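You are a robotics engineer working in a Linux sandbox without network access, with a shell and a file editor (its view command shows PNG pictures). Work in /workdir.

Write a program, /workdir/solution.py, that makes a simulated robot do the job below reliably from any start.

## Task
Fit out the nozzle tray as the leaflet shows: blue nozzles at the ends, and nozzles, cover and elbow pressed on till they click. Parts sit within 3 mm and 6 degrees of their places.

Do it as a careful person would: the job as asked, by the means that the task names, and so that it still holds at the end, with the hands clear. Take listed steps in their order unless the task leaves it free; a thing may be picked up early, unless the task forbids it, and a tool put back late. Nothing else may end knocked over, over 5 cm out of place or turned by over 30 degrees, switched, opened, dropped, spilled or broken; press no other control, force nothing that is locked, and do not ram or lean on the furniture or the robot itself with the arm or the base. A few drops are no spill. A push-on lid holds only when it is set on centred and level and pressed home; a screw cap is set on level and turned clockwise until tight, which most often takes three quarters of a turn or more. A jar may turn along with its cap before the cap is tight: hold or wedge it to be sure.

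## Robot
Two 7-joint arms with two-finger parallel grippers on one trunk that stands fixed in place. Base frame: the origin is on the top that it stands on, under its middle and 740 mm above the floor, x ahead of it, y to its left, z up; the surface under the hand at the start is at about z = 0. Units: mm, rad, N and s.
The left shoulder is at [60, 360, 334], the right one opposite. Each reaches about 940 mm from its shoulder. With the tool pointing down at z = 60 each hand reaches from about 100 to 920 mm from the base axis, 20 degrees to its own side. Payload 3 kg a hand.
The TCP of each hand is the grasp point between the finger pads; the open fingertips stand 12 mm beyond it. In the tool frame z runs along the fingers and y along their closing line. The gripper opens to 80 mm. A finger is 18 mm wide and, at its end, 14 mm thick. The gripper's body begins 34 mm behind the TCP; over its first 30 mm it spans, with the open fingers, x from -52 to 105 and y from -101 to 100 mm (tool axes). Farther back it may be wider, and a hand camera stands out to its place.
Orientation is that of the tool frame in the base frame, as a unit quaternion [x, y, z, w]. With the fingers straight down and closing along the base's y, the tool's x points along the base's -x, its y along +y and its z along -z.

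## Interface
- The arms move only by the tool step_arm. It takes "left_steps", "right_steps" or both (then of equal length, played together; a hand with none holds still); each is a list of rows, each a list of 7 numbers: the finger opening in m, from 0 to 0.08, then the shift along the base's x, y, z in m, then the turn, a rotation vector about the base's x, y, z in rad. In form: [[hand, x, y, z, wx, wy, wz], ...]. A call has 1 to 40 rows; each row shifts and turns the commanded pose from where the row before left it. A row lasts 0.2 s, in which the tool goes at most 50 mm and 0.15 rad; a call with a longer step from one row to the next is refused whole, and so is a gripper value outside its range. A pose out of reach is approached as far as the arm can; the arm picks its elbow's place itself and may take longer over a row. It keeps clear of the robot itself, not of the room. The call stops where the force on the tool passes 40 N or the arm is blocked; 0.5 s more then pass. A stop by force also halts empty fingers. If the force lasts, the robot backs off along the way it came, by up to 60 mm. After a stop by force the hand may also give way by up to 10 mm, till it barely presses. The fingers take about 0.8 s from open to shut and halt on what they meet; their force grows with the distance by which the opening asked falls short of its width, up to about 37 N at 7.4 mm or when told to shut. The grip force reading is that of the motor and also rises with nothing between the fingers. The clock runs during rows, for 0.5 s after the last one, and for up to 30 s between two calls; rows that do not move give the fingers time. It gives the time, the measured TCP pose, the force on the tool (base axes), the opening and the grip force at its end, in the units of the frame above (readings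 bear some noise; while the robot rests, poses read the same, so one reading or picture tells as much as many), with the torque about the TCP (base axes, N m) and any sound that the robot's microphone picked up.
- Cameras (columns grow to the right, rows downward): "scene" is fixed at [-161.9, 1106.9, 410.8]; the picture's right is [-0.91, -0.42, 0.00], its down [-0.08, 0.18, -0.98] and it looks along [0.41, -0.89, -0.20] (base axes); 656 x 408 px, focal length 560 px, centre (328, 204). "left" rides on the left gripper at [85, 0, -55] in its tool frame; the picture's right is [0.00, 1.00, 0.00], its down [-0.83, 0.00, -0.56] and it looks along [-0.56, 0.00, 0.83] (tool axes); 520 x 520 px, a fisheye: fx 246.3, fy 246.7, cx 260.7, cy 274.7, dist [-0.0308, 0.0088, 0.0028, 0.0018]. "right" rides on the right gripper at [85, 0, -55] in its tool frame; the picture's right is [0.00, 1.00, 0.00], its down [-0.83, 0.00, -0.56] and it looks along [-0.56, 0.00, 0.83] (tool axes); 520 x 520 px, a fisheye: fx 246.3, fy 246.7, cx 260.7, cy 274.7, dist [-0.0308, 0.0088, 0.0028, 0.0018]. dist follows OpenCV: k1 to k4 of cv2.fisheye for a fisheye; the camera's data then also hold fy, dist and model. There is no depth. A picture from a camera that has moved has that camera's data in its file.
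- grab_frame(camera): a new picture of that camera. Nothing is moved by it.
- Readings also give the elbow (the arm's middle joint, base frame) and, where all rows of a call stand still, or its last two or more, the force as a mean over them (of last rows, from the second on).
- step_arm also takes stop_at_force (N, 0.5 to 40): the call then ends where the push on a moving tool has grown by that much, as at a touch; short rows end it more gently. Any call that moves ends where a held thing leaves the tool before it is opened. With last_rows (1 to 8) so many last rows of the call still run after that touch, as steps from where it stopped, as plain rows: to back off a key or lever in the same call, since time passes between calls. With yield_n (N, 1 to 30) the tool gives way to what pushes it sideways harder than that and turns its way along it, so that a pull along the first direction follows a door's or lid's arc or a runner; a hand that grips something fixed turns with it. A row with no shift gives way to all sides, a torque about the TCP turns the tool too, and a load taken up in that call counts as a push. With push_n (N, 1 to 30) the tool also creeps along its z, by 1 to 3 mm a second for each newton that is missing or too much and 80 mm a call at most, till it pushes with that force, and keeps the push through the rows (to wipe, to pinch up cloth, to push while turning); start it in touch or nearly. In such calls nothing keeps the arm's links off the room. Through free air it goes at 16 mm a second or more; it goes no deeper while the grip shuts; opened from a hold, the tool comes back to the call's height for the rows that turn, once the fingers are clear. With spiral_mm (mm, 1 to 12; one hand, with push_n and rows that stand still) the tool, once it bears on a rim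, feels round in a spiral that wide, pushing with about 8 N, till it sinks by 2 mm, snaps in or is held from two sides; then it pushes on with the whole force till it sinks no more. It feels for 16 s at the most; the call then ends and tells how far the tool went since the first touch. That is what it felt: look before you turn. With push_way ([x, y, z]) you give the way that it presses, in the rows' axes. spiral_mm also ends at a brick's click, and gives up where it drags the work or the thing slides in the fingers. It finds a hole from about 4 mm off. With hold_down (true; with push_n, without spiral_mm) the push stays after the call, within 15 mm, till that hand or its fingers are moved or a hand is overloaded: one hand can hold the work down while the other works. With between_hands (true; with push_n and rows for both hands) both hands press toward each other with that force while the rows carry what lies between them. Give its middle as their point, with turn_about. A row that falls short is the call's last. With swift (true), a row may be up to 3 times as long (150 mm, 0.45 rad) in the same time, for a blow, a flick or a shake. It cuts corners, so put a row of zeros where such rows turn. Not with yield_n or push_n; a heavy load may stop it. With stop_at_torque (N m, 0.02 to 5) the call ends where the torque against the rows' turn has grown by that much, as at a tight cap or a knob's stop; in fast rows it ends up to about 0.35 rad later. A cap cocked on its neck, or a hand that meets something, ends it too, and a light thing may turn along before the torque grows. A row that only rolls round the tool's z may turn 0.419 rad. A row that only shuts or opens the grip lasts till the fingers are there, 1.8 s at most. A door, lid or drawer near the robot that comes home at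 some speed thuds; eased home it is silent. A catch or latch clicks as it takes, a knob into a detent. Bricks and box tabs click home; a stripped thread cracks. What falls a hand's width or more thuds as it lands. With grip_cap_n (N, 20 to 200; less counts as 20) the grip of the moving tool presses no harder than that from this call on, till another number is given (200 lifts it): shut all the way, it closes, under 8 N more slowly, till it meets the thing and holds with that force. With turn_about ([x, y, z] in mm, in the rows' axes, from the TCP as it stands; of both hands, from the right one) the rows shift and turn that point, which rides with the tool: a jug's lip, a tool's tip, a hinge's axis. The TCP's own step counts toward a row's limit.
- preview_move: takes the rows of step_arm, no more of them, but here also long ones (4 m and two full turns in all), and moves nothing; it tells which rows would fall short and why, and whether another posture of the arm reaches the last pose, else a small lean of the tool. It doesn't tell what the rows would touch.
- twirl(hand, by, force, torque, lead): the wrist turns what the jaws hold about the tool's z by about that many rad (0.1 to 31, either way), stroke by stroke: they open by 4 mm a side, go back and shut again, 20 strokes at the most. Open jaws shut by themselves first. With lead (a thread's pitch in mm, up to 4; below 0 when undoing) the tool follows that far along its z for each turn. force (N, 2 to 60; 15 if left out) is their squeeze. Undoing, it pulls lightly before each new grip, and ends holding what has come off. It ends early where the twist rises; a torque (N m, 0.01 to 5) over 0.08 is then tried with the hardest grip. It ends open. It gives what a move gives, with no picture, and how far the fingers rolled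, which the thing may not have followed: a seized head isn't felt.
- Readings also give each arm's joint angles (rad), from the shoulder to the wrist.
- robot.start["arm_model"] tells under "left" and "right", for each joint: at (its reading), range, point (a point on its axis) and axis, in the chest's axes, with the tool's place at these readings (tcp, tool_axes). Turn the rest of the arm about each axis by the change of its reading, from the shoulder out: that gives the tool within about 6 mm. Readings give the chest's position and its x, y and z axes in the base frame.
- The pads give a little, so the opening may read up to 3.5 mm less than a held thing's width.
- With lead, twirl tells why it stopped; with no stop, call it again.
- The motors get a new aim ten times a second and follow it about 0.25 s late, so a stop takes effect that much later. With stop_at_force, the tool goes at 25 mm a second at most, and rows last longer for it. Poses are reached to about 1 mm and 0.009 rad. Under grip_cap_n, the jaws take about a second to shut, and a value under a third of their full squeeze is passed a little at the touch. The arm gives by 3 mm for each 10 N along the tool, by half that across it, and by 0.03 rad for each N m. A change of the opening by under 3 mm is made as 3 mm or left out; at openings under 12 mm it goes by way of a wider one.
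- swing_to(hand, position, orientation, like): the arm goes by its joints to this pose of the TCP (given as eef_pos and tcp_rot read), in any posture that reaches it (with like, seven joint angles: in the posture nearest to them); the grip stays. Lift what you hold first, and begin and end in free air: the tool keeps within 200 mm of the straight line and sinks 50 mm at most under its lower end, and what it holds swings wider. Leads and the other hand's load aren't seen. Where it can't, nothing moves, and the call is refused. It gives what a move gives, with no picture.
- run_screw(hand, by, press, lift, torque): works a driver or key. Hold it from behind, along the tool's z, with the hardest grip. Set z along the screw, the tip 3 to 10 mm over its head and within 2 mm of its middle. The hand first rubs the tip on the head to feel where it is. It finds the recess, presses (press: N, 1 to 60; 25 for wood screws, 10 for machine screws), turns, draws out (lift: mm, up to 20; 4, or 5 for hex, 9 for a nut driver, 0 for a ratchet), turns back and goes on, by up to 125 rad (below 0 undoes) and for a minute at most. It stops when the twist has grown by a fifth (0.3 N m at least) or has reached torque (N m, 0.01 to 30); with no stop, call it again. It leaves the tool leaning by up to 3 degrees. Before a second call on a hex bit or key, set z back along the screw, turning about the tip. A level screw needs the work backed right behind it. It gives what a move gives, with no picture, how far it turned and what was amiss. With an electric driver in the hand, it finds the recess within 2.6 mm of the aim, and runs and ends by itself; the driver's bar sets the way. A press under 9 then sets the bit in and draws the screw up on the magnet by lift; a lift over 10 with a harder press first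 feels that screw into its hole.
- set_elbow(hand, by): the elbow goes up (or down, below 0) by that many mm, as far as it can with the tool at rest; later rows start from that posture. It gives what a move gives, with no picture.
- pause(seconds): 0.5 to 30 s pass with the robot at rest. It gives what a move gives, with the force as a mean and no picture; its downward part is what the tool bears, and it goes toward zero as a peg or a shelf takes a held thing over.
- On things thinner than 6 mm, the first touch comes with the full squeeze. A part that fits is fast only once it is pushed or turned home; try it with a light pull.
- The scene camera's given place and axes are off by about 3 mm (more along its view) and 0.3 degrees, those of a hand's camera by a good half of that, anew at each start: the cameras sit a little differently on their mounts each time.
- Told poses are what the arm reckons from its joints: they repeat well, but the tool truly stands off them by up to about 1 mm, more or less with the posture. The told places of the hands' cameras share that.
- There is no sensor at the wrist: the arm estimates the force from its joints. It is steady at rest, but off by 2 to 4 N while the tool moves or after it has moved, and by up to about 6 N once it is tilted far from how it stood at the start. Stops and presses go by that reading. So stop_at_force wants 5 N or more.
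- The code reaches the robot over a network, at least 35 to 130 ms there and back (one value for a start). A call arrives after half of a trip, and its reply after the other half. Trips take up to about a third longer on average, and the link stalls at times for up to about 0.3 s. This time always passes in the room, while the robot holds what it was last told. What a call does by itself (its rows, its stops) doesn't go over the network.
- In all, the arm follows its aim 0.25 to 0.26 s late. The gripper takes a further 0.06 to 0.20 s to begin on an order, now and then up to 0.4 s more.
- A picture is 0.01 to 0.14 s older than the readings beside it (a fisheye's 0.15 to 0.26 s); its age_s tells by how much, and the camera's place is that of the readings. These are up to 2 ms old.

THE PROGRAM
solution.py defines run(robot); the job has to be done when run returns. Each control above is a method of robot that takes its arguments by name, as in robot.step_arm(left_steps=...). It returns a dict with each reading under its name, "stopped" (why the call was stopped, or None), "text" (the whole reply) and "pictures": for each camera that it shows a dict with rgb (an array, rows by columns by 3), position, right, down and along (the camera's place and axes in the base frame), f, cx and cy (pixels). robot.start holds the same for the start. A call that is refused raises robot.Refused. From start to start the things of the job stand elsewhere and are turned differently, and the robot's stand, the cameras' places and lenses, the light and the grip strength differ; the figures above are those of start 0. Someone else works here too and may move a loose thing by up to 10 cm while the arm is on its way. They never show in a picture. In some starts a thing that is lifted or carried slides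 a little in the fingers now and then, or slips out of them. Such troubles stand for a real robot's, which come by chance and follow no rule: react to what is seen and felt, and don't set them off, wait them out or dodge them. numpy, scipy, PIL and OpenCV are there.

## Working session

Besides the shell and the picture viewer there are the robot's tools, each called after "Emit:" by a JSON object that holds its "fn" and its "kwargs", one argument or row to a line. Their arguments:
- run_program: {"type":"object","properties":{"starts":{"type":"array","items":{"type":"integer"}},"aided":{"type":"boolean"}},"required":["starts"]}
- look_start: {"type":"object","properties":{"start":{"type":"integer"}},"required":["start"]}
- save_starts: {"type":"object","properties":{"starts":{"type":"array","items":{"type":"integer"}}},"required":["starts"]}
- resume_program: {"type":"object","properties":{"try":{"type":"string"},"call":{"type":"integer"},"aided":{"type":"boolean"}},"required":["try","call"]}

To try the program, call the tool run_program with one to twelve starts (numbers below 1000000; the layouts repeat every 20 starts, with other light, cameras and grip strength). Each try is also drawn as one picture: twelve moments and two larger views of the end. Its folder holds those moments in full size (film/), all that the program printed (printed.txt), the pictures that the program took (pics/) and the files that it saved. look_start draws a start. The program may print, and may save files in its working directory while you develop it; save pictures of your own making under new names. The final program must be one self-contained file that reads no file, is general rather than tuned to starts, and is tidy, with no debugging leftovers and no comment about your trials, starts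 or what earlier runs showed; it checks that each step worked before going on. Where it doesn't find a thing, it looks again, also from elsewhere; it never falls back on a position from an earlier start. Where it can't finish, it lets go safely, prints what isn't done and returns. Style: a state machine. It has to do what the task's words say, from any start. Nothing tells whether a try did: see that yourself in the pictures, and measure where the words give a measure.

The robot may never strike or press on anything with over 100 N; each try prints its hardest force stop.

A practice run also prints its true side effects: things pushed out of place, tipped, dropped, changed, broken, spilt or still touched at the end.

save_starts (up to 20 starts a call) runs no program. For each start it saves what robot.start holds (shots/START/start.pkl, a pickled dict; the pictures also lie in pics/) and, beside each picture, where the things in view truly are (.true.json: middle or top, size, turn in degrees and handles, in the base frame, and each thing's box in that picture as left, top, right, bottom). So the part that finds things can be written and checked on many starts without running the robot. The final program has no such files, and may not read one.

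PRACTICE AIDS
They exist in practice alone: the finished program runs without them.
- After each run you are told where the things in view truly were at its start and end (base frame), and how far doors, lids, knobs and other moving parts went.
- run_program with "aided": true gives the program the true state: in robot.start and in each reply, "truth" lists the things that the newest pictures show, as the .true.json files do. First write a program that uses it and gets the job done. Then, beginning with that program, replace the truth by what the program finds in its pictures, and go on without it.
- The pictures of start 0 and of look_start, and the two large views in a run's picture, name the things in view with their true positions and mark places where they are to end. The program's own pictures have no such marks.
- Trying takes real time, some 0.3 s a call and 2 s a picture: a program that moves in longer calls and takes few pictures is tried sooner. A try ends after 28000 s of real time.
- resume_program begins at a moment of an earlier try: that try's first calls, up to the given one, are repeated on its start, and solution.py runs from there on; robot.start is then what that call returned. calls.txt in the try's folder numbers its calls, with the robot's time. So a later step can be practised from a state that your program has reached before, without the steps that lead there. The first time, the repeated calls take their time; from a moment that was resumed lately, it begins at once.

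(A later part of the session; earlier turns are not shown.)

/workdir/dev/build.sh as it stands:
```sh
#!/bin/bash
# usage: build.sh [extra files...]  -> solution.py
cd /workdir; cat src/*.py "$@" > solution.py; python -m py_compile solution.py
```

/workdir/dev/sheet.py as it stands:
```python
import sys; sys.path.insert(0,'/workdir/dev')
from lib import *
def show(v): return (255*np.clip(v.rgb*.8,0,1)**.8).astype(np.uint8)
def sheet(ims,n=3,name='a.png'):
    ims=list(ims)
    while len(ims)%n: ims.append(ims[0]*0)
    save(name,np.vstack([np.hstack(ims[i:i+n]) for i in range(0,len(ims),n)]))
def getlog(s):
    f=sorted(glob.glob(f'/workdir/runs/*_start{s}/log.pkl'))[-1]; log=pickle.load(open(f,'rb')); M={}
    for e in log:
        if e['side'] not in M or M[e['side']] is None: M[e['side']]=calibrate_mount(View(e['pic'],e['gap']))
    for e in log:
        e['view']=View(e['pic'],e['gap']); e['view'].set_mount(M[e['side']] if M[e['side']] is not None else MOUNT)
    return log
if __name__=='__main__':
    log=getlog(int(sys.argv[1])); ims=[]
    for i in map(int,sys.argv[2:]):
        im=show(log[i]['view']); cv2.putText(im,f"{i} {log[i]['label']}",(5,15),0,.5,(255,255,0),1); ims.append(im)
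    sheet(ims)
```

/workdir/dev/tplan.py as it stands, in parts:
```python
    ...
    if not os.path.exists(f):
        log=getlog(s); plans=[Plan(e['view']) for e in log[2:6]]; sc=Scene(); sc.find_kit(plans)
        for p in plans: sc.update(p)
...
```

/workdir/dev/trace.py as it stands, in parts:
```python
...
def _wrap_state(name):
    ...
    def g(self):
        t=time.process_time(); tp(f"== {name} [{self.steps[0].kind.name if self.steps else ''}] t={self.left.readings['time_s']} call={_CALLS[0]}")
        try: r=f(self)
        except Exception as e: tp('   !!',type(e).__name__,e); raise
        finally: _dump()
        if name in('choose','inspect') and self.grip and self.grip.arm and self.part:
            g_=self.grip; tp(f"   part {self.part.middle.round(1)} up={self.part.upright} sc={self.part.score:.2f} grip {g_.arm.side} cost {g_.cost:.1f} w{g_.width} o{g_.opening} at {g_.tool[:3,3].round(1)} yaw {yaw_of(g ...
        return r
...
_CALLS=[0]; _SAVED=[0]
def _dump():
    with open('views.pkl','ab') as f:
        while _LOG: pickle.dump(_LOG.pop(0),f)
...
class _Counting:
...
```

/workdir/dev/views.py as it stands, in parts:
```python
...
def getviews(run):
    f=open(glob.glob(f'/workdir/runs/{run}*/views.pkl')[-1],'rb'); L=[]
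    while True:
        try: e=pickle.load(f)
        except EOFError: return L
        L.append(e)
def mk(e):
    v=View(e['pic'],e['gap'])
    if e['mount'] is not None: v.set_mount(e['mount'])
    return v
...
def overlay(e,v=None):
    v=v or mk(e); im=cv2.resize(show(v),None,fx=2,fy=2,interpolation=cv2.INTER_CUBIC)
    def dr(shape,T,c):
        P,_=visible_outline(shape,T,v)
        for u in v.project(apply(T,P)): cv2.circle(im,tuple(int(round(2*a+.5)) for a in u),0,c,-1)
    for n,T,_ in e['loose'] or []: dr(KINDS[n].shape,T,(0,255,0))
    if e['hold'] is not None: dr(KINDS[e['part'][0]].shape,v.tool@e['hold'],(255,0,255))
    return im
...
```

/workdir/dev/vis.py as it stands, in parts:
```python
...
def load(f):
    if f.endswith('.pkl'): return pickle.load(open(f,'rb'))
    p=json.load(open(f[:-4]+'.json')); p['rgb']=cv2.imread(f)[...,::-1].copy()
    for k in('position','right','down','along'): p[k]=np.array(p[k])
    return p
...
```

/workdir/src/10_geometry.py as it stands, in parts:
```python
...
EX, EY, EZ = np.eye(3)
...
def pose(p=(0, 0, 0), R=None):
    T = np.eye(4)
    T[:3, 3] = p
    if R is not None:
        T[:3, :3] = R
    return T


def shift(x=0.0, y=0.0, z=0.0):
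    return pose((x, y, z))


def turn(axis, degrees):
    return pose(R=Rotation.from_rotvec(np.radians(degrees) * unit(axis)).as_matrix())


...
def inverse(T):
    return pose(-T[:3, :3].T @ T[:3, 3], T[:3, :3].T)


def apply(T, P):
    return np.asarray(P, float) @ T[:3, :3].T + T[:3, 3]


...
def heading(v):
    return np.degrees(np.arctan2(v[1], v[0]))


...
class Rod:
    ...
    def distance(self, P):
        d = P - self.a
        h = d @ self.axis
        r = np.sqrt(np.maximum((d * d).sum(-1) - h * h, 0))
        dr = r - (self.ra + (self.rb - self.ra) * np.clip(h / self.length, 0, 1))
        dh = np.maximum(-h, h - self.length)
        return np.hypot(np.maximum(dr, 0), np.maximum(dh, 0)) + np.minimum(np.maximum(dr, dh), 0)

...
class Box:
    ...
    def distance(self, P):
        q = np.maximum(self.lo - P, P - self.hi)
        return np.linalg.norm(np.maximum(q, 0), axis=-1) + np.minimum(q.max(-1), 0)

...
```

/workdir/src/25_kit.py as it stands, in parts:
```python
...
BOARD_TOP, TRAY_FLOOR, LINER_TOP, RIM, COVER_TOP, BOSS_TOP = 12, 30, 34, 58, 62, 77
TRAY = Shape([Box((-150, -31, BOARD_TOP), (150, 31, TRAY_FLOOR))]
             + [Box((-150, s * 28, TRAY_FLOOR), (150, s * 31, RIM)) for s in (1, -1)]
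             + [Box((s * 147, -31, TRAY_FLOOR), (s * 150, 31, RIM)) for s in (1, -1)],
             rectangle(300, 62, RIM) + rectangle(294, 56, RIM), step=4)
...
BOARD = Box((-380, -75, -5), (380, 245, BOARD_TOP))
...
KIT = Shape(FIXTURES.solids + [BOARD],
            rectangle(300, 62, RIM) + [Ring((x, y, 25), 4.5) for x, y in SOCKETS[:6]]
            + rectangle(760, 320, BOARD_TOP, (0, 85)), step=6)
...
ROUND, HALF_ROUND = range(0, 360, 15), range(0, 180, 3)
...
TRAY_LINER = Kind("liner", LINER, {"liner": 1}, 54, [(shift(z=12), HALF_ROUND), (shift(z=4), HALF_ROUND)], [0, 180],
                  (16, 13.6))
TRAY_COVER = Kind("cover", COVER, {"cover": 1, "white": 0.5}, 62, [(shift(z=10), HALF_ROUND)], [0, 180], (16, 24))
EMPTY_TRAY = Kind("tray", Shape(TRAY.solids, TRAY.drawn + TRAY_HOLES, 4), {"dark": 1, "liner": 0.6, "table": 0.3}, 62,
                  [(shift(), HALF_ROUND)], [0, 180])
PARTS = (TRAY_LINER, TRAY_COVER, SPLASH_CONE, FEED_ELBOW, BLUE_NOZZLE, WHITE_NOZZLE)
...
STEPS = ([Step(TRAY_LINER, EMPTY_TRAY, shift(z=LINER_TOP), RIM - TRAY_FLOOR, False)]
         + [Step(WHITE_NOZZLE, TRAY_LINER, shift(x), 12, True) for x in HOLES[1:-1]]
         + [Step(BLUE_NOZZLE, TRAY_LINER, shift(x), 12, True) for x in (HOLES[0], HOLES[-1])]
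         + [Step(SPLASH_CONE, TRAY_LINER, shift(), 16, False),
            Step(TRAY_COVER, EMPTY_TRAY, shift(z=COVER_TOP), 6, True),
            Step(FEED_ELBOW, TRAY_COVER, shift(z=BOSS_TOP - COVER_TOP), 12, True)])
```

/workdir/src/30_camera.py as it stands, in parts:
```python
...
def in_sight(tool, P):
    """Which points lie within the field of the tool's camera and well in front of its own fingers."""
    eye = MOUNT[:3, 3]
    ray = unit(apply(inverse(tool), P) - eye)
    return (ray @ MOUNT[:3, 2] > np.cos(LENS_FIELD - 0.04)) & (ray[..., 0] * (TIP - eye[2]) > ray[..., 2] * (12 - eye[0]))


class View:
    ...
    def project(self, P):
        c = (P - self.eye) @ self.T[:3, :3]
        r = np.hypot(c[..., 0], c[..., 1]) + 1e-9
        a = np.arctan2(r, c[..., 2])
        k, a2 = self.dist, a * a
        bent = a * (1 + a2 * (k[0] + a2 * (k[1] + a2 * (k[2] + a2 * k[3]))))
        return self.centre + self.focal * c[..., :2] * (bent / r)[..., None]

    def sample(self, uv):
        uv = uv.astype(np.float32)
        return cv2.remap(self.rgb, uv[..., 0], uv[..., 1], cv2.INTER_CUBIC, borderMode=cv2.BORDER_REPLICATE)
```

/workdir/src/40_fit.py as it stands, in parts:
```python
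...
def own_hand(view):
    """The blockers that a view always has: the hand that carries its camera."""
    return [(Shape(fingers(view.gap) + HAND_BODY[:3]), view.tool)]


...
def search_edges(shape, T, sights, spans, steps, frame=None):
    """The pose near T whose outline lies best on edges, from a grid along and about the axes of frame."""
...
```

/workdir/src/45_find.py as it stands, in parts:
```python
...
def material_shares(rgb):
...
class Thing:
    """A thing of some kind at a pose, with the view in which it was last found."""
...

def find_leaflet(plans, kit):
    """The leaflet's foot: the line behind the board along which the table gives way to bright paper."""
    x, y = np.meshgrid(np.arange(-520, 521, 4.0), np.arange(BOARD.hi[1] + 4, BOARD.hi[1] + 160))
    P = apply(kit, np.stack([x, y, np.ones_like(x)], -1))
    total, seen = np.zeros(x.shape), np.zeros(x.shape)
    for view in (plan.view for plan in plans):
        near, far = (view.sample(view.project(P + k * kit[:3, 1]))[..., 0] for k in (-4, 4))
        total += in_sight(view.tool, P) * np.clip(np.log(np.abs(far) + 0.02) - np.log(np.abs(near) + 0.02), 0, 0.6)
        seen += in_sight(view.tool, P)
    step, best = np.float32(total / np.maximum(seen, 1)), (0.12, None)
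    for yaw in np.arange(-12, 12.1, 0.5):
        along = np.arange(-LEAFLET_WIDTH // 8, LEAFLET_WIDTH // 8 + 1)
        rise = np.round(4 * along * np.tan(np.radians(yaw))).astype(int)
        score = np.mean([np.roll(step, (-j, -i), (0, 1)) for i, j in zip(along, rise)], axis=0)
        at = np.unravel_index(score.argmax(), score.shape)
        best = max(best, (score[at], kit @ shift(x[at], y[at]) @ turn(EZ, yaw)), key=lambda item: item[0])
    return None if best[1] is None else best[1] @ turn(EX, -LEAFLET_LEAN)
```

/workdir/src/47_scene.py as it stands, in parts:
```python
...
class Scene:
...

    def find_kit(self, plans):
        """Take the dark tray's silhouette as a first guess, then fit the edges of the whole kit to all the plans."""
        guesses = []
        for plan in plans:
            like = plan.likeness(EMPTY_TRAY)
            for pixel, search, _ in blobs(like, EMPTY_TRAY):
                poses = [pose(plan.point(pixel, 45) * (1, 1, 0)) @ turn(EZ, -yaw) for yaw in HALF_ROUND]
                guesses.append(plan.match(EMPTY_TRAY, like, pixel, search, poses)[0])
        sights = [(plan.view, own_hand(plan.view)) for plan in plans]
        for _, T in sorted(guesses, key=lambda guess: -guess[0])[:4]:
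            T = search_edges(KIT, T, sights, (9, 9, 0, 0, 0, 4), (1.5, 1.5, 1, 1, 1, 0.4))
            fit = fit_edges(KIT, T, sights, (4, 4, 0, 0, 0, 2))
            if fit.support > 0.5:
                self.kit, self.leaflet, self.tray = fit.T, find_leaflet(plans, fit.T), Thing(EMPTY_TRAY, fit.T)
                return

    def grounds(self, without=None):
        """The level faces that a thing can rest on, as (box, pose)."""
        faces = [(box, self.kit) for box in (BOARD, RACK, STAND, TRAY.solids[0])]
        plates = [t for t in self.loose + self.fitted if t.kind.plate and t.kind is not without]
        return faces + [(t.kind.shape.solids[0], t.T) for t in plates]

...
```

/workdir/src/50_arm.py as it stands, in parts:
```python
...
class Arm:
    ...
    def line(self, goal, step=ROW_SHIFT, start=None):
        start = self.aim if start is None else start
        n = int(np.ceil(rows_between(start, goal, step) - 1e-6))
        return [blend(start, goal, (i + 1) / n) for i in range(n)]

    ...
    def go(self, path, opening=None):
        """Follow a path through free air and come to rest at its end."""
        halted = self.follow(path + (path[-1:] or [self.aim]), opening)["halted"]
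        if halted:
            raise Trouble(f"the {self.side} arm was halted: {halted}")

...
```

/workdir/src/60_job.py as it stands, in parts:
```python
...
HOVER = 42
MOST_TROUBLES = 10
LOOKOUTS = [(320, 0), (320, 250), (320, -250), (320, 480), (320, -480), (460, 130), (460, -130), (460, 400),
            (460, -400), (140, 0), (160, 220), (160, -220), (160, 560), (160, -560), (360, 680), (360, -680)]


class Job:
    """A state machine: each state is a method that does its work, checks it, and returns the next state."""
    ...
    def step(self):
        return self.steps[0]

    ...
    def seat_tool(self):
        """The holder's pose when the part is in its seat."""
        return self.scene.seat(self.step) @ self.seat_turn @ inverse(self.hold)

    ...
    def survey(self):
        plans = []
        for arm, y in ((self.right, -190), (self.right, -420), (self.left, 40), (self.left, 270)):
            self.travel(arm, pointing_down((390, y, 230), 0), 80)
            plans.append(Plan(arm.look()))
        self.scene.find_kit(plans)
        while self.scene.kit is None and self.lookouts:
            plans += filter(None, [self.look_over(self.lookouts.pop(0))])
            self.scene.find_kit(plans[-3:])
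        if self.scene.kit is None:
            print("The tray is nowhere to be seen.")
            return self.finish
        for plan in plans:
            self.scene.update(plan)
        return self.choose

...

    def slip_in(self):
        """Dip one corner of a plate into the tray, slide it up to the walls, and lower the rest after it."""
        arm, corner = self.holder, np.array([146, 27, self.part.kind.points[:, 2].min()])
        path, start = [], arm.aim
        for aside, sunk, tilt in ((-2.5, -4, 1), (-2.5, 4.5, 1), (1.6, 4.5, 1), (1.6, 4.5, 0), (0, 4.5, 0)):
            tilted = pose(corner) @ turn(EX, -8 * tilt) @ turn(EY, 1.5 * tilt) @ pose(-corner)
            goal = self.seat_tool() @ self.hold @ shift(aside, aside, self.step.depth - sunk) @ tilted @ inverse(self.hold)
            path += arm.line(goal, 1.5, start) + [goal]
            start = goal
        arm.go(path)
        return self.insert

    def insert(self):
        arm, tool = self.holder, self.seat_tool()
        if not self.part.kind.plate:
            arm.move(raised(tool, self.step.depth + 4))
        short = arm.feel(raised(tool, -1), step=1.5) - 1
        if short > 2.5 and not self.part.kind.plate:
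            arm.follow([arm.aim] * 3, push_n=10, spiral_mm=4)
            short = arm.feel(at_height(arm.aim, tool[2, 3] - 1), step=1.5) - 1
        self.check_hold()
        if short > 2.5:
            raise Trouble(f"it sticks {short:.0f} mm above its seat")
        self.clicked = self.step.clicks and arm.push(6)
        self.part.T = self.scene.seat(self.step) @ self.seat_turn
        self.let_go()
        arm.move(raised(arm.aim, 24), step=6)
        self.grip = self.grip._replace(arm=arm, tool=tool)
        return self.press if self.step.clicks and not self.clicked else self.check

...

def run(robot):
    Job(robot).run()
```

Emit:
{"fn": "run_program", "kwargs": {
  "starts": [23],
  "aided": true
}}

```text
start 23: the program ran to its end; ended at 221 s after 72 calls; force stops 0; side effects: none; picture: runs/018_start23/film.png
truly, at the start (base frame, mm): tray liner middle [440.0, 80.0, 30.0], turned -90.0 degrees; splash cone middle [330.0, -259.0, 23.0], turned -105.0 degrees; white drip nozzle middle [367.0, 232.0, 20.0], turned -21.0 degrees; white drip nozzle middle [340.0, 112.0, 28.0], turned -90.0 degrees; blue drip nozzle middle [340.0, 156.0, 28.0], turned -90.0 degrees; white drip nozzle middle [367.0, 69.0, 20.0], turned 160.0 degrees; white drip nozzle middle [340.0, -20.0, 28.0], turned -90.0 degrees; blue drip nozzle middle [340.0, 24.0, 28.0], turned -90.0 degrees; tray cover middle [468.0, -248.0, 25.0], turned -87.0 degrees; feed elbow middle [390.0, -420.0, 20.0], turned -85.0 degrees; tray leaflet middle [623.0, -105.0, 133.0], turned -89.0 degrees; tray kit board middle [335.0, -110.0, 16.0], turned -90.0 degrees
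truly, at the end (base frame, mm): tray liner middle [370.0, -209.0, 29.0], turned 93.0 degrees; splash cone middle [329.0, -259.0, 23.0], turned -104.0 degrees; white drip nozzle middle [367.0, 232.0, 20.0], turned -21.0 degrees; white drip nozzle middle [340.0, 112.0, 28.0], turned -90.0 degrees; blue drip nozzle middle [340.0, 156.0, 28.0], turned -90.0 degrees; white drip nozzle middle [367.0, 69.0, 20.0], turned 160.0 degrees; white drip nozzle middle [340.0, -20.0, 28.0], turned -90.0 degrees; blue drip nozzle middle [340.0, 24.0, 28.0], turned -90.0 degrees; tray cover middle [468.0, -248.0, 25.0], turned -87.0 degrees; feed elbow middle [390.0, -420.0, 20.0], turned -85.0 degrees
liner: it sticks 13 mm above its seat
liner: it sticks 5 mm above its seat
liner: it sticks 23 mm above its seat
Not done: liner, white nozzle, white nozzle, white nozzle, white nozzle, blue nozzle, blue nozzle, cone, cover, elbow
```

```bash
cd /workdir; sed -n '19,75p' runs/018_start23/trace.txt | cut -c1-230
```

```text
   fit find_kit None sup 0.15 at [452.6 109.    0. ] d [1.1 2.9 0. ]
   fit find_kit None sup 0.16 at [449.7  66.2   0. ] d [-0.3 -3.4  0. ]
   fit find_kit None sup 0.17 at [454.4 147.4   0. ] d [ 1.3 -0.3  0. ]
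   view 8 right look_over tool [ 380.5 -249.1  190.3] aimerr [0.5 0.9 0.3]
   fit find_kit None sup 0.31 at [252.6 -67.7   0. ] d [0.  0.6 0. ]
   fit find_kit None sup 0.16 at [451.2 110.7   0. ] d [1.2 4.6 0. ]
   fit find_kit None sup 0.29 at [ 253.5 -158.6    0. ] d [-0.6 -0.2  0. ]
   fit find_kit None sup 0.20 at [454.1 144.9   0. ] d [ 0.9 -2.8  0. ]
   view 9 left look_over tool [379.6 480.4 190.1] aimerr [-0.4  0.4  0.1]
   fit find_kit None sup 0.32 at [ 253.5 -158.     0. ] d [-0.6  0.3  0. ]
   fit find_kit None sup 0.19 at [453.  146.5   0. ] d [ 1.4 -1.2  0. ]
   fit find_kit None sup 0.14 at [342.5 -82.5   0. ] d [-1.6 -0.7  0. ]
   view 10 right look_over tool [ 379.8 -479.4  190.1] aimerr [-0.2  0.6  0.1]
   fit find_kit None sup 0.41 at [ 250.2 -169.5    0. ] d [-0.9 -0.6  0. ]
   fit find_kit None sup 0.14 at [341.3 -85.6   0. ] d [-1.3  0.8  0. ]
   view 11 left look_over tool [519.2 129.1 190.4] aimerr [-0.8 -0.9  0.4]
   fit find_kit None sup 0.10 at [432.9 130.1   0. ] d [0.6 1.3 0. ]
   view 12 right look_over tool [ 519.3 -129.6  190.3] aimerr [-0.7  0.4  0.3]
   fit find_kit None sup 0.16 at [434.7 133.9   0. ] d [0.8 3.6 0. ]
   fit find_kit None sup 0.14 at [498.9  73.6   0. ] d [-0.6 -1.   0. ]
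   view 13 left look_over tool [519.4 399.9 189.9] aimerr [-0.6 -0.1 -0.1]
   fit find_kit None sup 0.11 at [433.8 134.4   0. ] d [-0.1  4.1  0. ]
   fit find_kit None sup 0.09 at [497.8  77.1   0. ] d [-0.3 -0.5  0. ]
   view 14 right look_over tool [ 520.  -399.7  190.5] aimerr [-0.   0.3  0.5]
   fit find_kit None sup 0.10 at [503.7  75.7   0. ] d [ 1.2 -0.4  0. ]
   view 15 left look_over tool [200.    0.7 190.6] aimerr [0.  0.7 0.6]
   fit find_kit None sup 0.62 at [ 250.  -110.1    0. ] d [0.1 0.4 0. ]
== choose [liner] t=107.6 call=38
   part [440.7  79.2  23.4] up=True sc=0.92 grip left cost 0.4 w13.6 o25.6 at [440.7  79.2  40.8] yaw 0 lean 0 room 3.9 cpu 0.1
== inspect [liner] t=107.6 call=38
   view 16 left inspect tool [501.4  79.4 105.2] aimerr [0.7 0.1 0.2]
   part [440.9  79.3  22.1] up=True sc=0.94 grip left cost 0.4 w13.6 o25.6 at [440.9  79.3  39.6] yaw -0 lean 0 room 4.0 cpu 1.1
== approach [liner] t=140.3 call=40
   view 17 left approach tool [440.7  79.3  81.7] aimerr [-0.2  0.   0.1]
   fit approach liner sup 0.97 at [440.5  78.8  22.8] d [ 0.6 -0.4 -0.8] ERR [ 0.5 -1.2 -1.2] tilt 0.0/0 yaw 89.9/-90.0
== pick [liner] t=143.1 call=42
   feel left {'stop_at_force': 8} at [440.9  78.7  39.8] goal [440.5  78.8  38.8] F [2.0, -0.5, 1.5] gap 26.0   
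   grip left  at [440.9  78.7  39.8] goal [440.5  78.8  38.8] F [1.9, -0.6, 1.4] gap 12.8   
== route [liner] t=150.0 call=46
== present [liner] t=150.0 call=46
   view 18 left present tool [ 214.8 -109.7  122.5] aimerr [0.2 0.5 0.5]
   fit find_in_hand liner sup 0.77 at [ 214.8 -109.8  106.4] d [-0.3  0.  -0.1] ERR [ 0.8 -0.7 -0.6] tilt 0.4/0 yaw -89.8/90.0
   hold [ 0.2 -0.1 16.1] change [-0.3 -0.  -0.9] [-0.1  0.1 -0.1]
   fit find_base nozzle tray sup 0.91 at [ 250.7 -111.    -0.9] d [-0.3  0.1 -0.9] ERR [ 0.6 -0.9 -0.9] tilt 0.1/0 yaw -90.1/-90.0
   view 19 left present tool [ 251.  -109.8   86.4] aimerr [0.5 1.1 1.3]
   fit find_in_hand liner sup 0.88 at [ 251.  -109.9   70.2] d [-0.1  0.  -0.1] ERR [ 1.  -0.8  0.2] tilt 0.5/0 yaw -90.2/90.0
   hold [ 0.1 -0.1 16.2] change [-0.1 -0.   0.1] [-0.  -0.1 -0. ]
   fit find_base nozzle tray sup 0.87 at [ 250.5 -110.7   -0.7] d [-0.1  0.3  0.2] ERR [ 0.5 -0.7 -0.7] tilt 0.2/0 yaw -90.0/-90.0
== slip_in [liner] t=158.3 call=50
== insert [liner] t=164.7 call=51
   feel left {'stop_at_force': 8} at [ 249.5 -110.2   62.4] goal [ 250.4 -110.7   48.5] F [-0.3, -0.3, 1.6] gap 12.7  the force on the tool changed by as much as was as 
   !! Trouble it sticks 13 mm above its seat
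== recover [liner] t=167.8 call=52
== route [liner] t=169.2 call=53
== present [liner] t=169.2 call=53
   view 20 left present tool [ 216.  -110.1  121.7] aimerr [ 0.6  0.6 -0.3]
   fit find_in_hand liner sup 0.44 at [ 221.5 -109.9  105.5] d [1.5 0.1 1. ] ERR [ 4.3  0.1 -1.5] tilt 1.5/30 yaw -90.2/90.0
```

```bash
cd /workdir; python - <<'E'
s=open('src/45_find.py').read()
s=s.replace('''def find_leaflet(plans, kit):''','''def find_kit(views):
    """The kit's frame: first from the wooden board with the dark tray on it, then from the edges of both."""
    cell, half = 4.0, 120
    x, y = np.meshgrid(cell * np.arange(-half, 175 + half), cell * np.arange(-125 - half, 125 + half))
    P = np.stack([x, y, np.full_like(x, BOARD_TOP)], -1)
    total, seen = np.zeros(x.shape), np.zeros(x.shape)
    for view in views:
        shares = material_shares(view.sample(view.project(P)))
        total += in_sight(view.tool, P) * (2 * (shares["wood"] + shares["rack"]) - 1)
        seen += in_sight(view.tool, P)
    wood, best = np.float32(total / np.maximum(seen, 1)), (-np.inf, None)
    window = P[:2 * half, :2 * half] - P[half, half] * (1, 1, 0)
    for yaw in range(-130, -49, 2):
        Q = apply(turn(EZ, -yaw), window)
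        outside = BOARD.distance(Q)
        pattern = 2.0 * ((outside <= 0) & (TRAY.distance(Q) > 0)) - (outside < 30)
        _, score, _, (i, j) = cv2.minMaxLoc(cv2.matchTemplate(wood, np.float32(pattern), cv2.TM_CCORR))
        best = max(best, (score, pose(P[j + half, i + half] * (1, 1, 0)) @ turn(EZ, yaw)), key=lambda item: item[0])
    sights = [(view, own_hand(view)) for view in views]
    T = search_edges(KIT, best[1], sights, (9, 9, 0, 0, 0, 2), (1.5, 1.5, 1, 1, 1, 0.4))
    fit = fit_edges(KIT, T, sights, (4, 4, 0, 0, 0, 2))
    return fit.T if fit.support > 0.35 else None


def find_leaflet(views, kit):''').replace("for view in (plan.view for plan in plans):","for view in views:")
open('src/45_find.py','w').write(s)
s=open('src/47_scene.py').read()
a=s.index("    def find_kit"); b=s.index("    def grounds")
s=s[:a]+'''    def set_up(self, views):
        self.kit = find_kit(views)
        if self.kit is not None:
            self.leaflet, self.tray = find_leaflet(views, self.kit), Thing(EMPTY_TRAY, self.kit)

'''+s[b:]
open('src/47_scene.py','w').write(s)
s=open('src/25_kit.py').read()
s=s.replace('''{"dark": 1, "liner": 0.6, "table": 0.3}, 62,
                  [(shift(), HALF_ROUND)], [0, 180])''','''{}, 62, [], [0, 180])''')
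open('src/25_kit.py','w').write(s)
s=open('src/60_job.py').read()
s=s.replace("self.scene.find_kit(plans)","self.scene.set_up([plan.view for plan in plans])").replace("self.scene.find_kit(plans[-3:])","self.scene.set_up([plan.view for plan in plans])")
a=s.index("    def slip_in"); b=s.index("    def insert")
s=s[:a]+'''    def slip_in(self):
        """Dip one corner of a plate into the tray, slide it up to the end wall, and lower the rest after it."""
        arm, corner = self.holder, np.array([146, 27, self.part.kind.points[:, 2].min()])
        path, start = [], arm.aim
        for along, aside, sunk, pitch, roll in WAYS_IN[self.part.kind]:
            tilted = pose(corner) @ turn(EY, pitch) @ turn(EX, -roll) @ pose(-corner)
            goal = self.seat_tool() @ self.hold @ shift(along, aside, self.step.depth - sunk) @ tilted @ inverse(self.hold)
            path += arm.line(goal, 2, start) + [goal]
            start = goal
        arm.go(path)
        return self.insert

'''+s[b:]
s=s.replace('''MOST_TROUBLES = 10
''','''MOST_TROUBLES = 10
# The way of a plate's lowest corner: along and across the tray, under its rim, and the plate's pitch and roll.
WAYS_IN = {TRAY_LINER: ((-2.5, -3.4, -4, 1.5, 25), (-2.5, -3.4, 5, 1.5, 25), (1.6, -3.4, 5, 1.5, 25), (1.6, -3.4, 14, 1.5, 25),
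                        (0, -3.4, 26, 0, 25), (0, -1.4, 26, 0, 13), (0, 0, 25, 0, 0)),
           TRAY_COVER: ((-2.5, -2.5, -4, 1.2, 6), (-2.5, -2.5, 4.5, 1.2, 6), (1.2, 1, 4.5, 1.2, 6), (1.2, 1, 4.5, 0, 0))}
''')
open('src/60_job.py','w').write(s)
for f in ('dev/tfind.py','dev/tplan.py'):
    s=open(f).read().replace("sc.find_kit(plans)","sc.set_up([p.view for p in plans])"); open(f,'w').write(s)
s=open('dev/trace.py').read()
s=s.replace("""        try: r=f(self)
""","""        _snap(self,name)
        try: r=f(self)
""")
s=s[:s.index("def run(robot):")]+'''import io,base64,types
_FIXED=list(PARTS)+[EMPTY_TRAY]+list(STEPS)
class _P(pickle.Pickler):
    def persistent_id(s,o):
        for i,x in enumerate(_FIXED):
            if o is x: return str(i)
        if isinstance(o,_Counting): return 'robot'
        if isinstance(o,dict) and 'rgb' in o: return 'none'
        if isinstance(o,np.ndarray) and o.size>100000: return 'none'
        if isinstance(o,type) and globals().get(o.__name__) is o and o.__module__==__name__: return 'c'+o.__name__
def _snap(j,name):
    b=io.BytesIO(); _P(b).dump((name,j,_SAVED[0]))
    with open('snaps.txt','a') as f: print(_CALLS[0],name,base64.b64encode(b.getvalue()).decode(),file=f)
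RESUME=None
def run(robot):
    global MOST_TROUBLES; MOST_TROUBLES=DEV_TROUBLES
    np.set_printoptions(suppress=True); r=_Counting(robot)
    if RESUME:
        class U(pickle.Unpickler):
            def persistent_load(s,i): return r if i=='robot' else None if i=='none' else globals()[i[1:]] if i[0]=='c' else _FIXED[int(i)]
        name,j,_SAVED[0]=U(io.BytesIO(base64.b64decode(RESUME[1]))).load(); _CALLS[0]=RESUME[0]; _SAVED[0]=0
        for k,v in vars(Job(r) if 0 else j).items(): pass
        _JOB[0]=j; first=getattr(j,name)
        if 'experiment' in globals(): experiment(j); _dump(); return
        real=j.survey; j.survey=lambda:(j.__dict__.pop('survey'),first)[1]
    else: j=Job(r)
    _JOB[0]=j; j.run(); _dump()
DEV_TROUBLES=3
'''
s=s.replace("""    b=io.BytesIO(); _P(b)""","""    b=io.BytesIO(); _P(b)""")
open('dev/trace.py','w').write(s)
E
cat > dev/resume.sh <<'E'
#!/bin/bash
# usage: resume.sh RUN CALL [STATE] [extra.py]
cd /workdir; L=$(grep "^$2 $3" runs/$1*/snaps.txt | head -1); set -- "$1" "$2" "$3" "$4"
echo "RESUME=($2,'$(echo $L | cut -d' ' -f3)')" > /tmp/res.py; echo "resume at $(echo $L | cut -d' ' -f1,2)"
dev/build.sh dev/trace.py /tmp/res.py $4
E
chmod +x dev/resume.sh; cat > dev/tkit.py <<'E'
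from views import *
import time
_fit=fit_edges
def fit_edges(*a,**k):
    r=_fit(*a,**k)
    if a[0] is KIT: print('  d',(r.T-a[1])[:2,3].round(1),'sup',round(r.support,2),end=' ')
    return r
import lib; lib.fit_edges=fit_edges
for r in sys.argv[1:]:
    V=[mk(e) for e in getviews(r)[2:6]] if '_' in r else [e['view'] for e in getlog(int(r))[2:6]]
    t=time.time(); K=find_kit(V); print(r,K[:2,3].round(1),round(heading(K[:3,0]),1),round(time.time()-t,1))
E
cd dev; python tkit.py 015_ 018_ 21 27 22 33 29; cd ..; dev/build.sh dev/trace.py
```

```text
  d [1.2 1. ] sup 0.09 Traceback (most recent call last):
  File "/workdir/dev/tkit.py", line 11, in <module>
    t=time.time(); K=find_kit(V); print(r,K[:2,3].round(1),round(heading(K[:3,0]),1),round(time.time()-t,1))
                                          ~^^^^^^
TypeError: 'NoneType' object is not subscriptable
```

Emit:
{"fn": "run_program", "kwargs": {
  "starts": [23],
  "aided": true
}}

```text
start 23: the program ran to its end; ended at 220 s after 57 calls; force stops 0; side effects: none; picture: runs/019_start23/film.png
truly, at the start (base frame, mm): tray liner middle [440.0, 80.0, 30.0], turned -90.0 degrees; splash cone middle [330.0, -259.0, 23.0], turned -105.0 degrees; white drip nozzle middle [367.0, 232.0, 20.0], turned -21.0 degrees; white drip nozzle middle [340.0, 112.0, 28.0], turned -90.0 degrees; blue drip nozzle middle [340.0, 156.0, 28.0], turned -90.0 degrees; white drip nozzle middle [367.0, 69.0, 20.0], turned 160.0 degrees; white drip nozzle middle [340.0, -20.0, 28.0], turned -90.0 degrees; blue drip nozzle middle [340.0, 24.0, 28.0], turned -90.0 degrees; tray cover middle [468.0, -248.0, 25.0], turned -87.0 degrees; feed elbow middle [390.0, -420.0, 20.0], turned -85.0 degrees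; tray leaflet middle [623.0, -105.0, 133.0], turned -89.0 degrees; tray kit board middle [335.0, -110.0, 16.0], turned -90.0 degrees
truly, at the end (base frame, mm): tray liner middle [440.0, 80.0, 30.0], turned -90.0 degrees; splash cone middle [330.0, -259.0, 23.0], turned -105.0 degrees; white drip nozzle middle [367.0, 232.0, 20.0], turned -21.0 degrees; white drip nozzle middle [340.0, 112.0, 28.0], turned -90.0 degrees; blue drip nozzle middle [340.0, 156.0, 28.0], turned -90.0 degrees; white drip nozzle middle [367.0, 69.0, 20.0], turned 160.0 degrees; white drip nozzle middle [340.0, -20.0, 28.0], turned -90.0 degrees; blue drip nozzle middle [340.0, 24.0, 28.0], turned -90.0 degrees; tray cover middle [468.0, -248.0, 25.0], turned -87.0 degrees; feed elbow middle [390.0, -420.0, 20.0], turned -85.0 degrees
The tray is nowhere to be seen.
Not done: liner, white nozzle, white nozzle, white nozzle, white nozzle, blue nozzle, blue nozzle, cone, cover, elbow
```

```bash
cd /workdir/dev; python - <<'E'
from views import *
ims=[]
for V in ([mk(e) for e in getviews('019_')[2:6]],[e['view'] for e in getlog(27)[2:6]]):
    x,y=np.meshgrid(2.*np.arange(0,350),2.*np.arange(-250,250)); P=np.stack([x,y,0*x+12],-1); tot=np.zeros(x.shape); seen=tot*0; rgb=np.zeros(P.shape)
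    for v in V:
        c=v.sample(v.project(P)); sh=material_shares(c); m=in_sight(v.tool,P); tot+=m*(2*(sh['wood']+sh['rack'])-1); seen+=m; rgb+=c*m[...,None]
    ims+=[np.repeat((127+127*tot/np.maximum(seen,1))[...,None],3,2).astype(np.uint8),np.clip(200*rgb/np.maximum(seen,1)[...,None],0,255).astype(np.uint8)]
sheet(ims,4)
E
```

```text
(no output)
```

View /workdir/v/a.png

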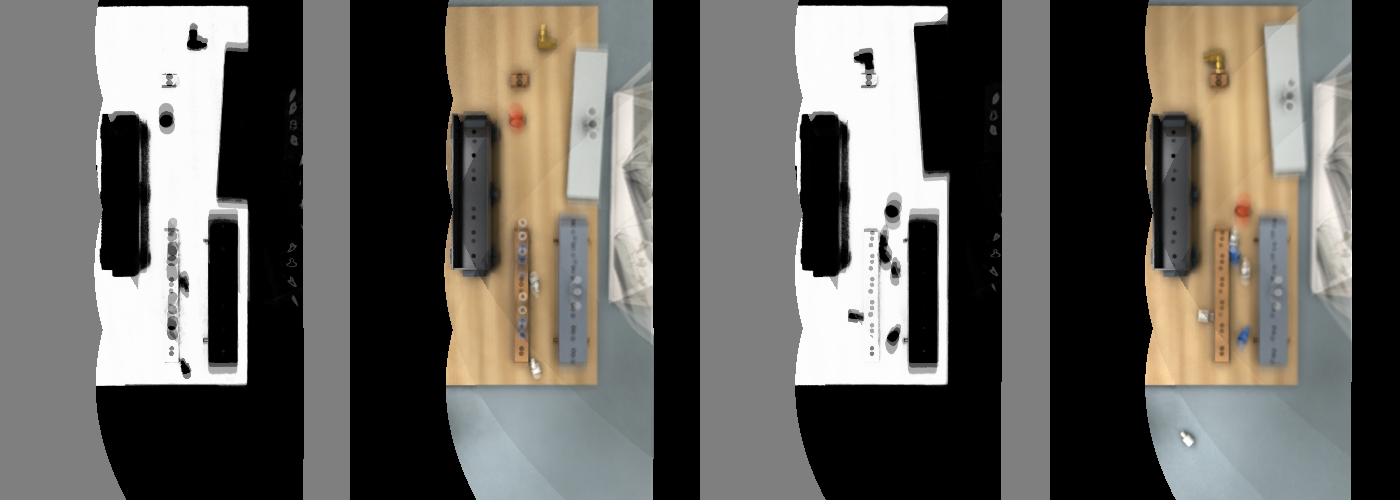

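```bash
cd /workdir; sed -i 's/(2 \* (shares\["wood"\] + shares\["rack"\]) - 1)/(shares["wood"] + shares["rack"] - 0.15)/' src/45_find.py; sed -i 's/pointing_down((390, y, 230), 0)/pointing_down((370, y, 230), 0)/' src/60_job.py; cd dev; python tkit.py 015_ 018_ 019_ 21 27 22 33 29 23 28 36; cd ..; dev/build.sh dev/trace.py
```

```text
  d [-0.8  0.1] sup 0.53 015_ [ 250.2 -110.9] -89.8 2.9
  d [-0.9  0.8] sup 0.5 018_ [ 250.1 -110.2] -89.7 2.9
  d [-0.5 -0. ] sup 0.48 019_ [ 250. -111.] -89.7 2.8
  d [-0.9 -0.5] sup 0.74 21 [ 250.1 -110. ] -90.0 2.9
  d [0.9 0.1] sup 0.51 27 [ 251.9 -110.9] -89.8 2.8
  d [-1.   0.4] sup 0.68 22 [ 249.  -110.1] -90.1 2.9
  d [0.2 0.4] sup 0.51 33 [ 248.7 -209.1] -90.0 3.0
  d [-0.5  0.5] sup 0.67 29 [248. -10.] -90.0 2.9
  d [ 0.4 -0. ] sup 0.51 23 [ 249.9 -111. ] -89.8 2.8
  d [0.3 1.3] sup 0.56 28 [ 248.8 -109.7] -90.0 3.1
  d [0.  0.6] sup 0.67 36 [ 251.  -209.9] -89.7 3.1
```

Emit:
{"fn": "run_program", "kwargs": {
  "starts": [23],
  "aided": true
}}

```text
start 23: the program ran to its end; ended at 170 s after 65 calls; force stops 1, the hardest at 40 N; side effects: none; picture: runs/020_start23/film.png
truly, at the start (base frame, mm): tray liner middle [440.0, 80.0, 30.0], turned -90.0 degrees; splash cone middle [330.0, -259.0, 23.0], turned -105.0 degrees; white drip nozzle middle [367.0, 232.0, 20.0], turned -21.0 degrees; white drip nozzle middle [340.0, 112.0, 28.0], turned -90.0 degrees; blue drip nozzle middle [340.0, 156.0, 28.0], turned -90.0 degrees; white drip nozzle middle [367.0, 69.0, 20.0], turned 160.0 degrees; white drip nozzle middle [340.0, -20.0, 28.0], turned -90.0 degrees; blue drip nozzle middle [340.0, 24.0, 28.0], turned -90.0 degrees; tray cover middle [468.0, -248.0, 25.0], turned -87.0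 degrees; feed elbow middle [390.0, -420.0, 20.0], turned -85.0 degrees; tray leaflet middle [623.0, -105.0, 133.0], turned -89.0 degrees; tray kit board middle [335.0, -110.0, 16.0], turned -90.0 degrees
truly, at the end (base frame, mm): tray liner middle [251.0, -110.0, 40.0], turned 90.0 degrees; splash cone middle [330.0, -259.0, 23.0], turned -105.0 degrees; white drip nozzle middle [367.0, 232.0, 20.0], turned -21.0 degrees; white drip nozzle middle [251.0, -30.0, 37.0], turned -52.0 degrees; blue drip nozzle middle [340.0, 156.0, 28.0], turned -90.0 degrees; white drip nozzle middle [367.0, 69.0, 20.0], turned 160.0 degrees; white drip nozzle middle [340.0, -20.0, 28.0], turned -90.0 degrees; blue drip nozzle middle [340.0, 24.0, 28.0], turned -90.0 degrees; tray cover middle [468.0, -248.0, 25.0], turned -87.0 degrees; feed elbow middle [390.0, -420.0, 20.0], turned -85.0 degrees
white nozzle: it is not where it was seen
white nozzle: it is not where it was seen
white nozzle: it is not where it was seen
Not done: white nozzle, white nozzle, white nozzle, blue nozzle, blue nozzle, cone, cover, elbow
```

```bash
cd /workdir; tail -n +22 runs/020_start23/trace.txt | grep -v "view \|== route" | cut -c1-210 | head -90
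```

```text
   fit find_in_hand liner sup 0.80 at [ 217.6 -111.2  106.9] d [-0.1 -0.  -0. ] ERR [ 0.7 -0.2 -0.1] tilt 0.2/0 yaw -89.6/90.0
   hold [ 0.6 -0.  15.6] change [-0.1  0.  -1. ] [-0.1 -0.1  0.1]
   fit find_base nozzle tray sup 0.89 at [ 250.7 -110.8   -0.9] d [-0.   0.1 -0.9] ERR [ 0.6 -0.7 -0.9] tilt 0.2/0 yaw -90.2/-90.0
   fit find_in_hand liner sup 0.89 at [ 251.7 -111.3   69.6] d [-0.1 -0.  -0.1] ERR [ 0.7 -0.3 -0.4] tilt 0.3/0 yaw -90.1/90.0
   hold [ 0.5 -0.  15.7] change [-0.1  0.   0.1] [-0.  -0.1 -0. ]
   fit find_base nozzle tray sup 0.79 at [ 250.2 -110.7   -0.9] d [ 0.5  0.1 -0. ] ERR [ 0.1 -0.7 -0.9] tilt 0.2/0 yaw -90.1/-90.0
== slip_in [liner] t=53.8 call=22
== insert [liner] t=63.6 call=24
   feel left {'stop_at_force': 8} at [ 251.2 -111.    49.1] goal [ 249.5 -110.6   47.8] F [-0.7, -0.5, 2.7] gap 12.8   
   grip left  at [ 251.4 -111.    48.1] goal [ 249.5 -110.6   47.8] F [-0.3, 0.1, 0.1] gap 17.8   
== check [liner] t=68.1 call=27
   fit find_base nozzle tray sup 0.71 at [ 251.2 -111.2   -0.8] d [ 0.1 -0.5  0.1] ERR [ 1.1 -1.1 -0.8] tilt 0.3/0 yaw -89.9/-90.0
   fit check liner sup 0.94 at [ 252.  -111.    33.6] d [1.  0.1 0.4] ERR [ 1.  -0.9 -0.4] tilt 0.2/0 yaw -90.0/90.0
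== choose [white nozzle] t=69.7 call=29
   part [340.3 112.5  28.4] up=True sc=0.84 grip right cost 0.0 w16 o28 at [340.3 112.6  44.6] yaw 105 lean 0 room 5.9 cpu 3.2
== inspect [white nozzle] t=69.7 call=29
   part [341.4 113.1  28.3] up=True sc=0.81 grip right cost 0.0 w16 o28 at [341.4 113.1  44.6] yaw 105 lean 0 room 5.9 cpu 1.6
== approach [white nozzle] t=85.6 call=32
   fit approach drip sup 0.97 at [340.6 112.3  24.5] d [ 0.2  0.2 -0. ] ERR [ 0.6  0.3 -0.5] tilt 0.4/0 yaw 0.0/-90.0
== pick [white nozzle] t=88.8 call=34
   feel right {'stop_at_force': 8} at [340.  112.7  44.7] goal [340.7 112.5  44.5] F [-0.4, -1.4, 2.0] gap 28.1   
   grip right  at [340.  112.6  44.7] goal [340.7 112.5  44.5] F [-0.3, -1.3, 2.3] gap 14.8   
== present [white nozzle] t=95.7 call=38
   fit find_in_hand drip sup 0.67 at [219.4 -11.9 100.6] d [ 0.6 -0.3  0.4] ERR [-0.8  2.3 -1.4] tilt 4.0/1 yaw 44.8/-45.0
   hold [-1.8 -0.1 21.7] change [-2.3  0.   1.6] [-0.1  4.1  0.1]
   fit find_base liner sup 0.96 at [ 251.7 -108.    34.3] d [ 0.7 -0.   0.6] ERR [0.7 2.1 0.3] tilt 0.2/0 yaw -89.8/90.0
   fit find_in_hand drip sup 0.77 at [250.4 -28.   54.2] d [ 0.7 -0.4  0.7] ERR [-1.4  1.9 -1.8] tilt 4.3/4 yaw 45.1/-45.0
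   hold [-2.2 -0.1 21.9] change [-0.4 -0.   0.2] [-0.1 -4.3  0.3]
   fit find_base liner sup 0.87 at [ 252.  -109.1   34.3] d [ 0.3 -0.1  0. ] ERR [1.  0.9 0.3] tilt 0.3/0 yaw -89.7/90.0
== insert [white nozzle] t=100.7 call=42
   feel right {'stop_at_force': 8} at [252.8 -29.9  59.5] goal [253.4 -30.1  54.9] F [1.0, -1.0, -1.2] gap 14.8  the force on the tool changed by as much as was as 
   insert right {'push_n': 10, 'spiral_mm': 4} at [251.6 -28.8  55.1] goal [253.4 -30.1  59.5] F [-2.1, -0.8, 10.9] gap 14.5   ['the right tool went since the first touch: [-1.2, 0.9, -4.2]']
   feel right {'stop_at_force': 8} at [251.6 -28.8  55.1] goal [251.6 -28.8  54.9] F [-2.3, -0.7, 11.0] gap 14.5   
   push right  at [251.8 -28.6  52.3] goal [251.6 -28.8  48.9] F [0.4, -1.8, 1.9] gap 14.3 snap the force on the tool passed its limit at 40 N (th 
   push right  at [251.8 -28.6  52.3] goal [251.6 -28.8  52.3] F [1.5, -0.5, 0.3] gap 14.3   
   grip right  at [251.8 -28.7  52.2] goal [251.6 -28.8  52.3] F [1.3, -1.0, 0.0] gap 19.2   
== check [white nozzle] t=128.1 call=50
   fit find_base liner sup 0.92 at [ 252.2 -108.5   33.8] d [-0.8 -0.4 -0.5] ERR [ 1.2  1.6 -0.2] tilt 0.3/0 yaw -89.7/90.0
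   fit check drip sup 0.74 at [251.3 -28.8  33.2] d [-0.4 -0.4 -0.3] ERR [ 0.3  1.2 -0.8] tilt 0.3/0 yaw 45.3/-52.0
== choose [white nozzle] t=129.7 call=52
   part [339.6 -20.6  28.5] up=True sc=0.85 grip right cost 0.0 w16 o28 at [339.7 -20.6  44.7] yaw 90 lean 0 room 5.9 cpu 2.5
== inspect [white nozzle] t=129.7 call=52
   !! Trouble it is not where it was seen
== recover [white nozzle] t=135.3 call=54
   grip right  at [339.5  39.  104.9] goal [339.6  39.4 105. ] F [-0.2, -0.8, 2.0] gap 54.3   
== choose [white nozzle] t=139.2 call=56
   part [ 188.  -145.3   20. ] up=False sc=0.60 grip left cost 8.1 w30.0 o42.0 at [ 188. -146.   26.] yaw -180 lean 0 room 4.0 cpu 1.3
== inspect [white nozzle] t=139.2 call=56
   !! Trouble it is not where it was seen
== recover [white nozzle] t=152.6 call=59
   grip left  at [ 128.4 -145.   103.6] goal [ 128.  -145.5  105. ] F [1.5, -0.1, -0.7] gap 54.8   
== choose [white nozzle] t=156.4 call=61
   part [185.9 -72.2  19.6] up=False sc=0.52 grip left cost 8.2 w30.0 o42.0 at [186.  -73.   25.6] yaw -179 lean 0 room 3.6 cpu 1.4
== inspect [white nozzle] t=156.4 call=61
   !! Trouble it is not where it was seen
== finish [white nozzle] t=160.1 call=63
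```

```bash
cd /workdir/dev; grep "view " ../runs/020_start23/trace.txt | awk '{printf "%s:%s ",$2,$4}'; python - <<'E'
from views import *
L=getviews('020_')
def crop(i,w=260):
    e=L[i]; v=mk(e); im=overlay(e,v); c=v.project(v.tool[:3,3]+v.tool[:3,2]*12); x,y=int(2*c[0]),int(2*c[1])
    raw=cv2.resize(show(v),None,fx=2,fy=2,interpolation=cv2.INTER_CUBIC)
    return [cv2.resize(a[y-130:y+130,x-130:x+130],None,fx=2,fy=2,interpolation=cv2.INTER_CUBIC) for a in (raw,im)]
a=crop(13); b=crop(14)
sheet([a[0],a[1],b[0],show(mk(L[16])),show(mk(L[17])),show(mk(L[3]))],3)
E
```

```text
0:__init__ 1:__init__ 2:survey 3:survey 4:survey 5:survey 6:inspect 7:approach 8:present 9:present 10:check 11:inspect 12:approach 13:present 14:present 15:check 16:inspect 17:inspect 18:inspect 
```

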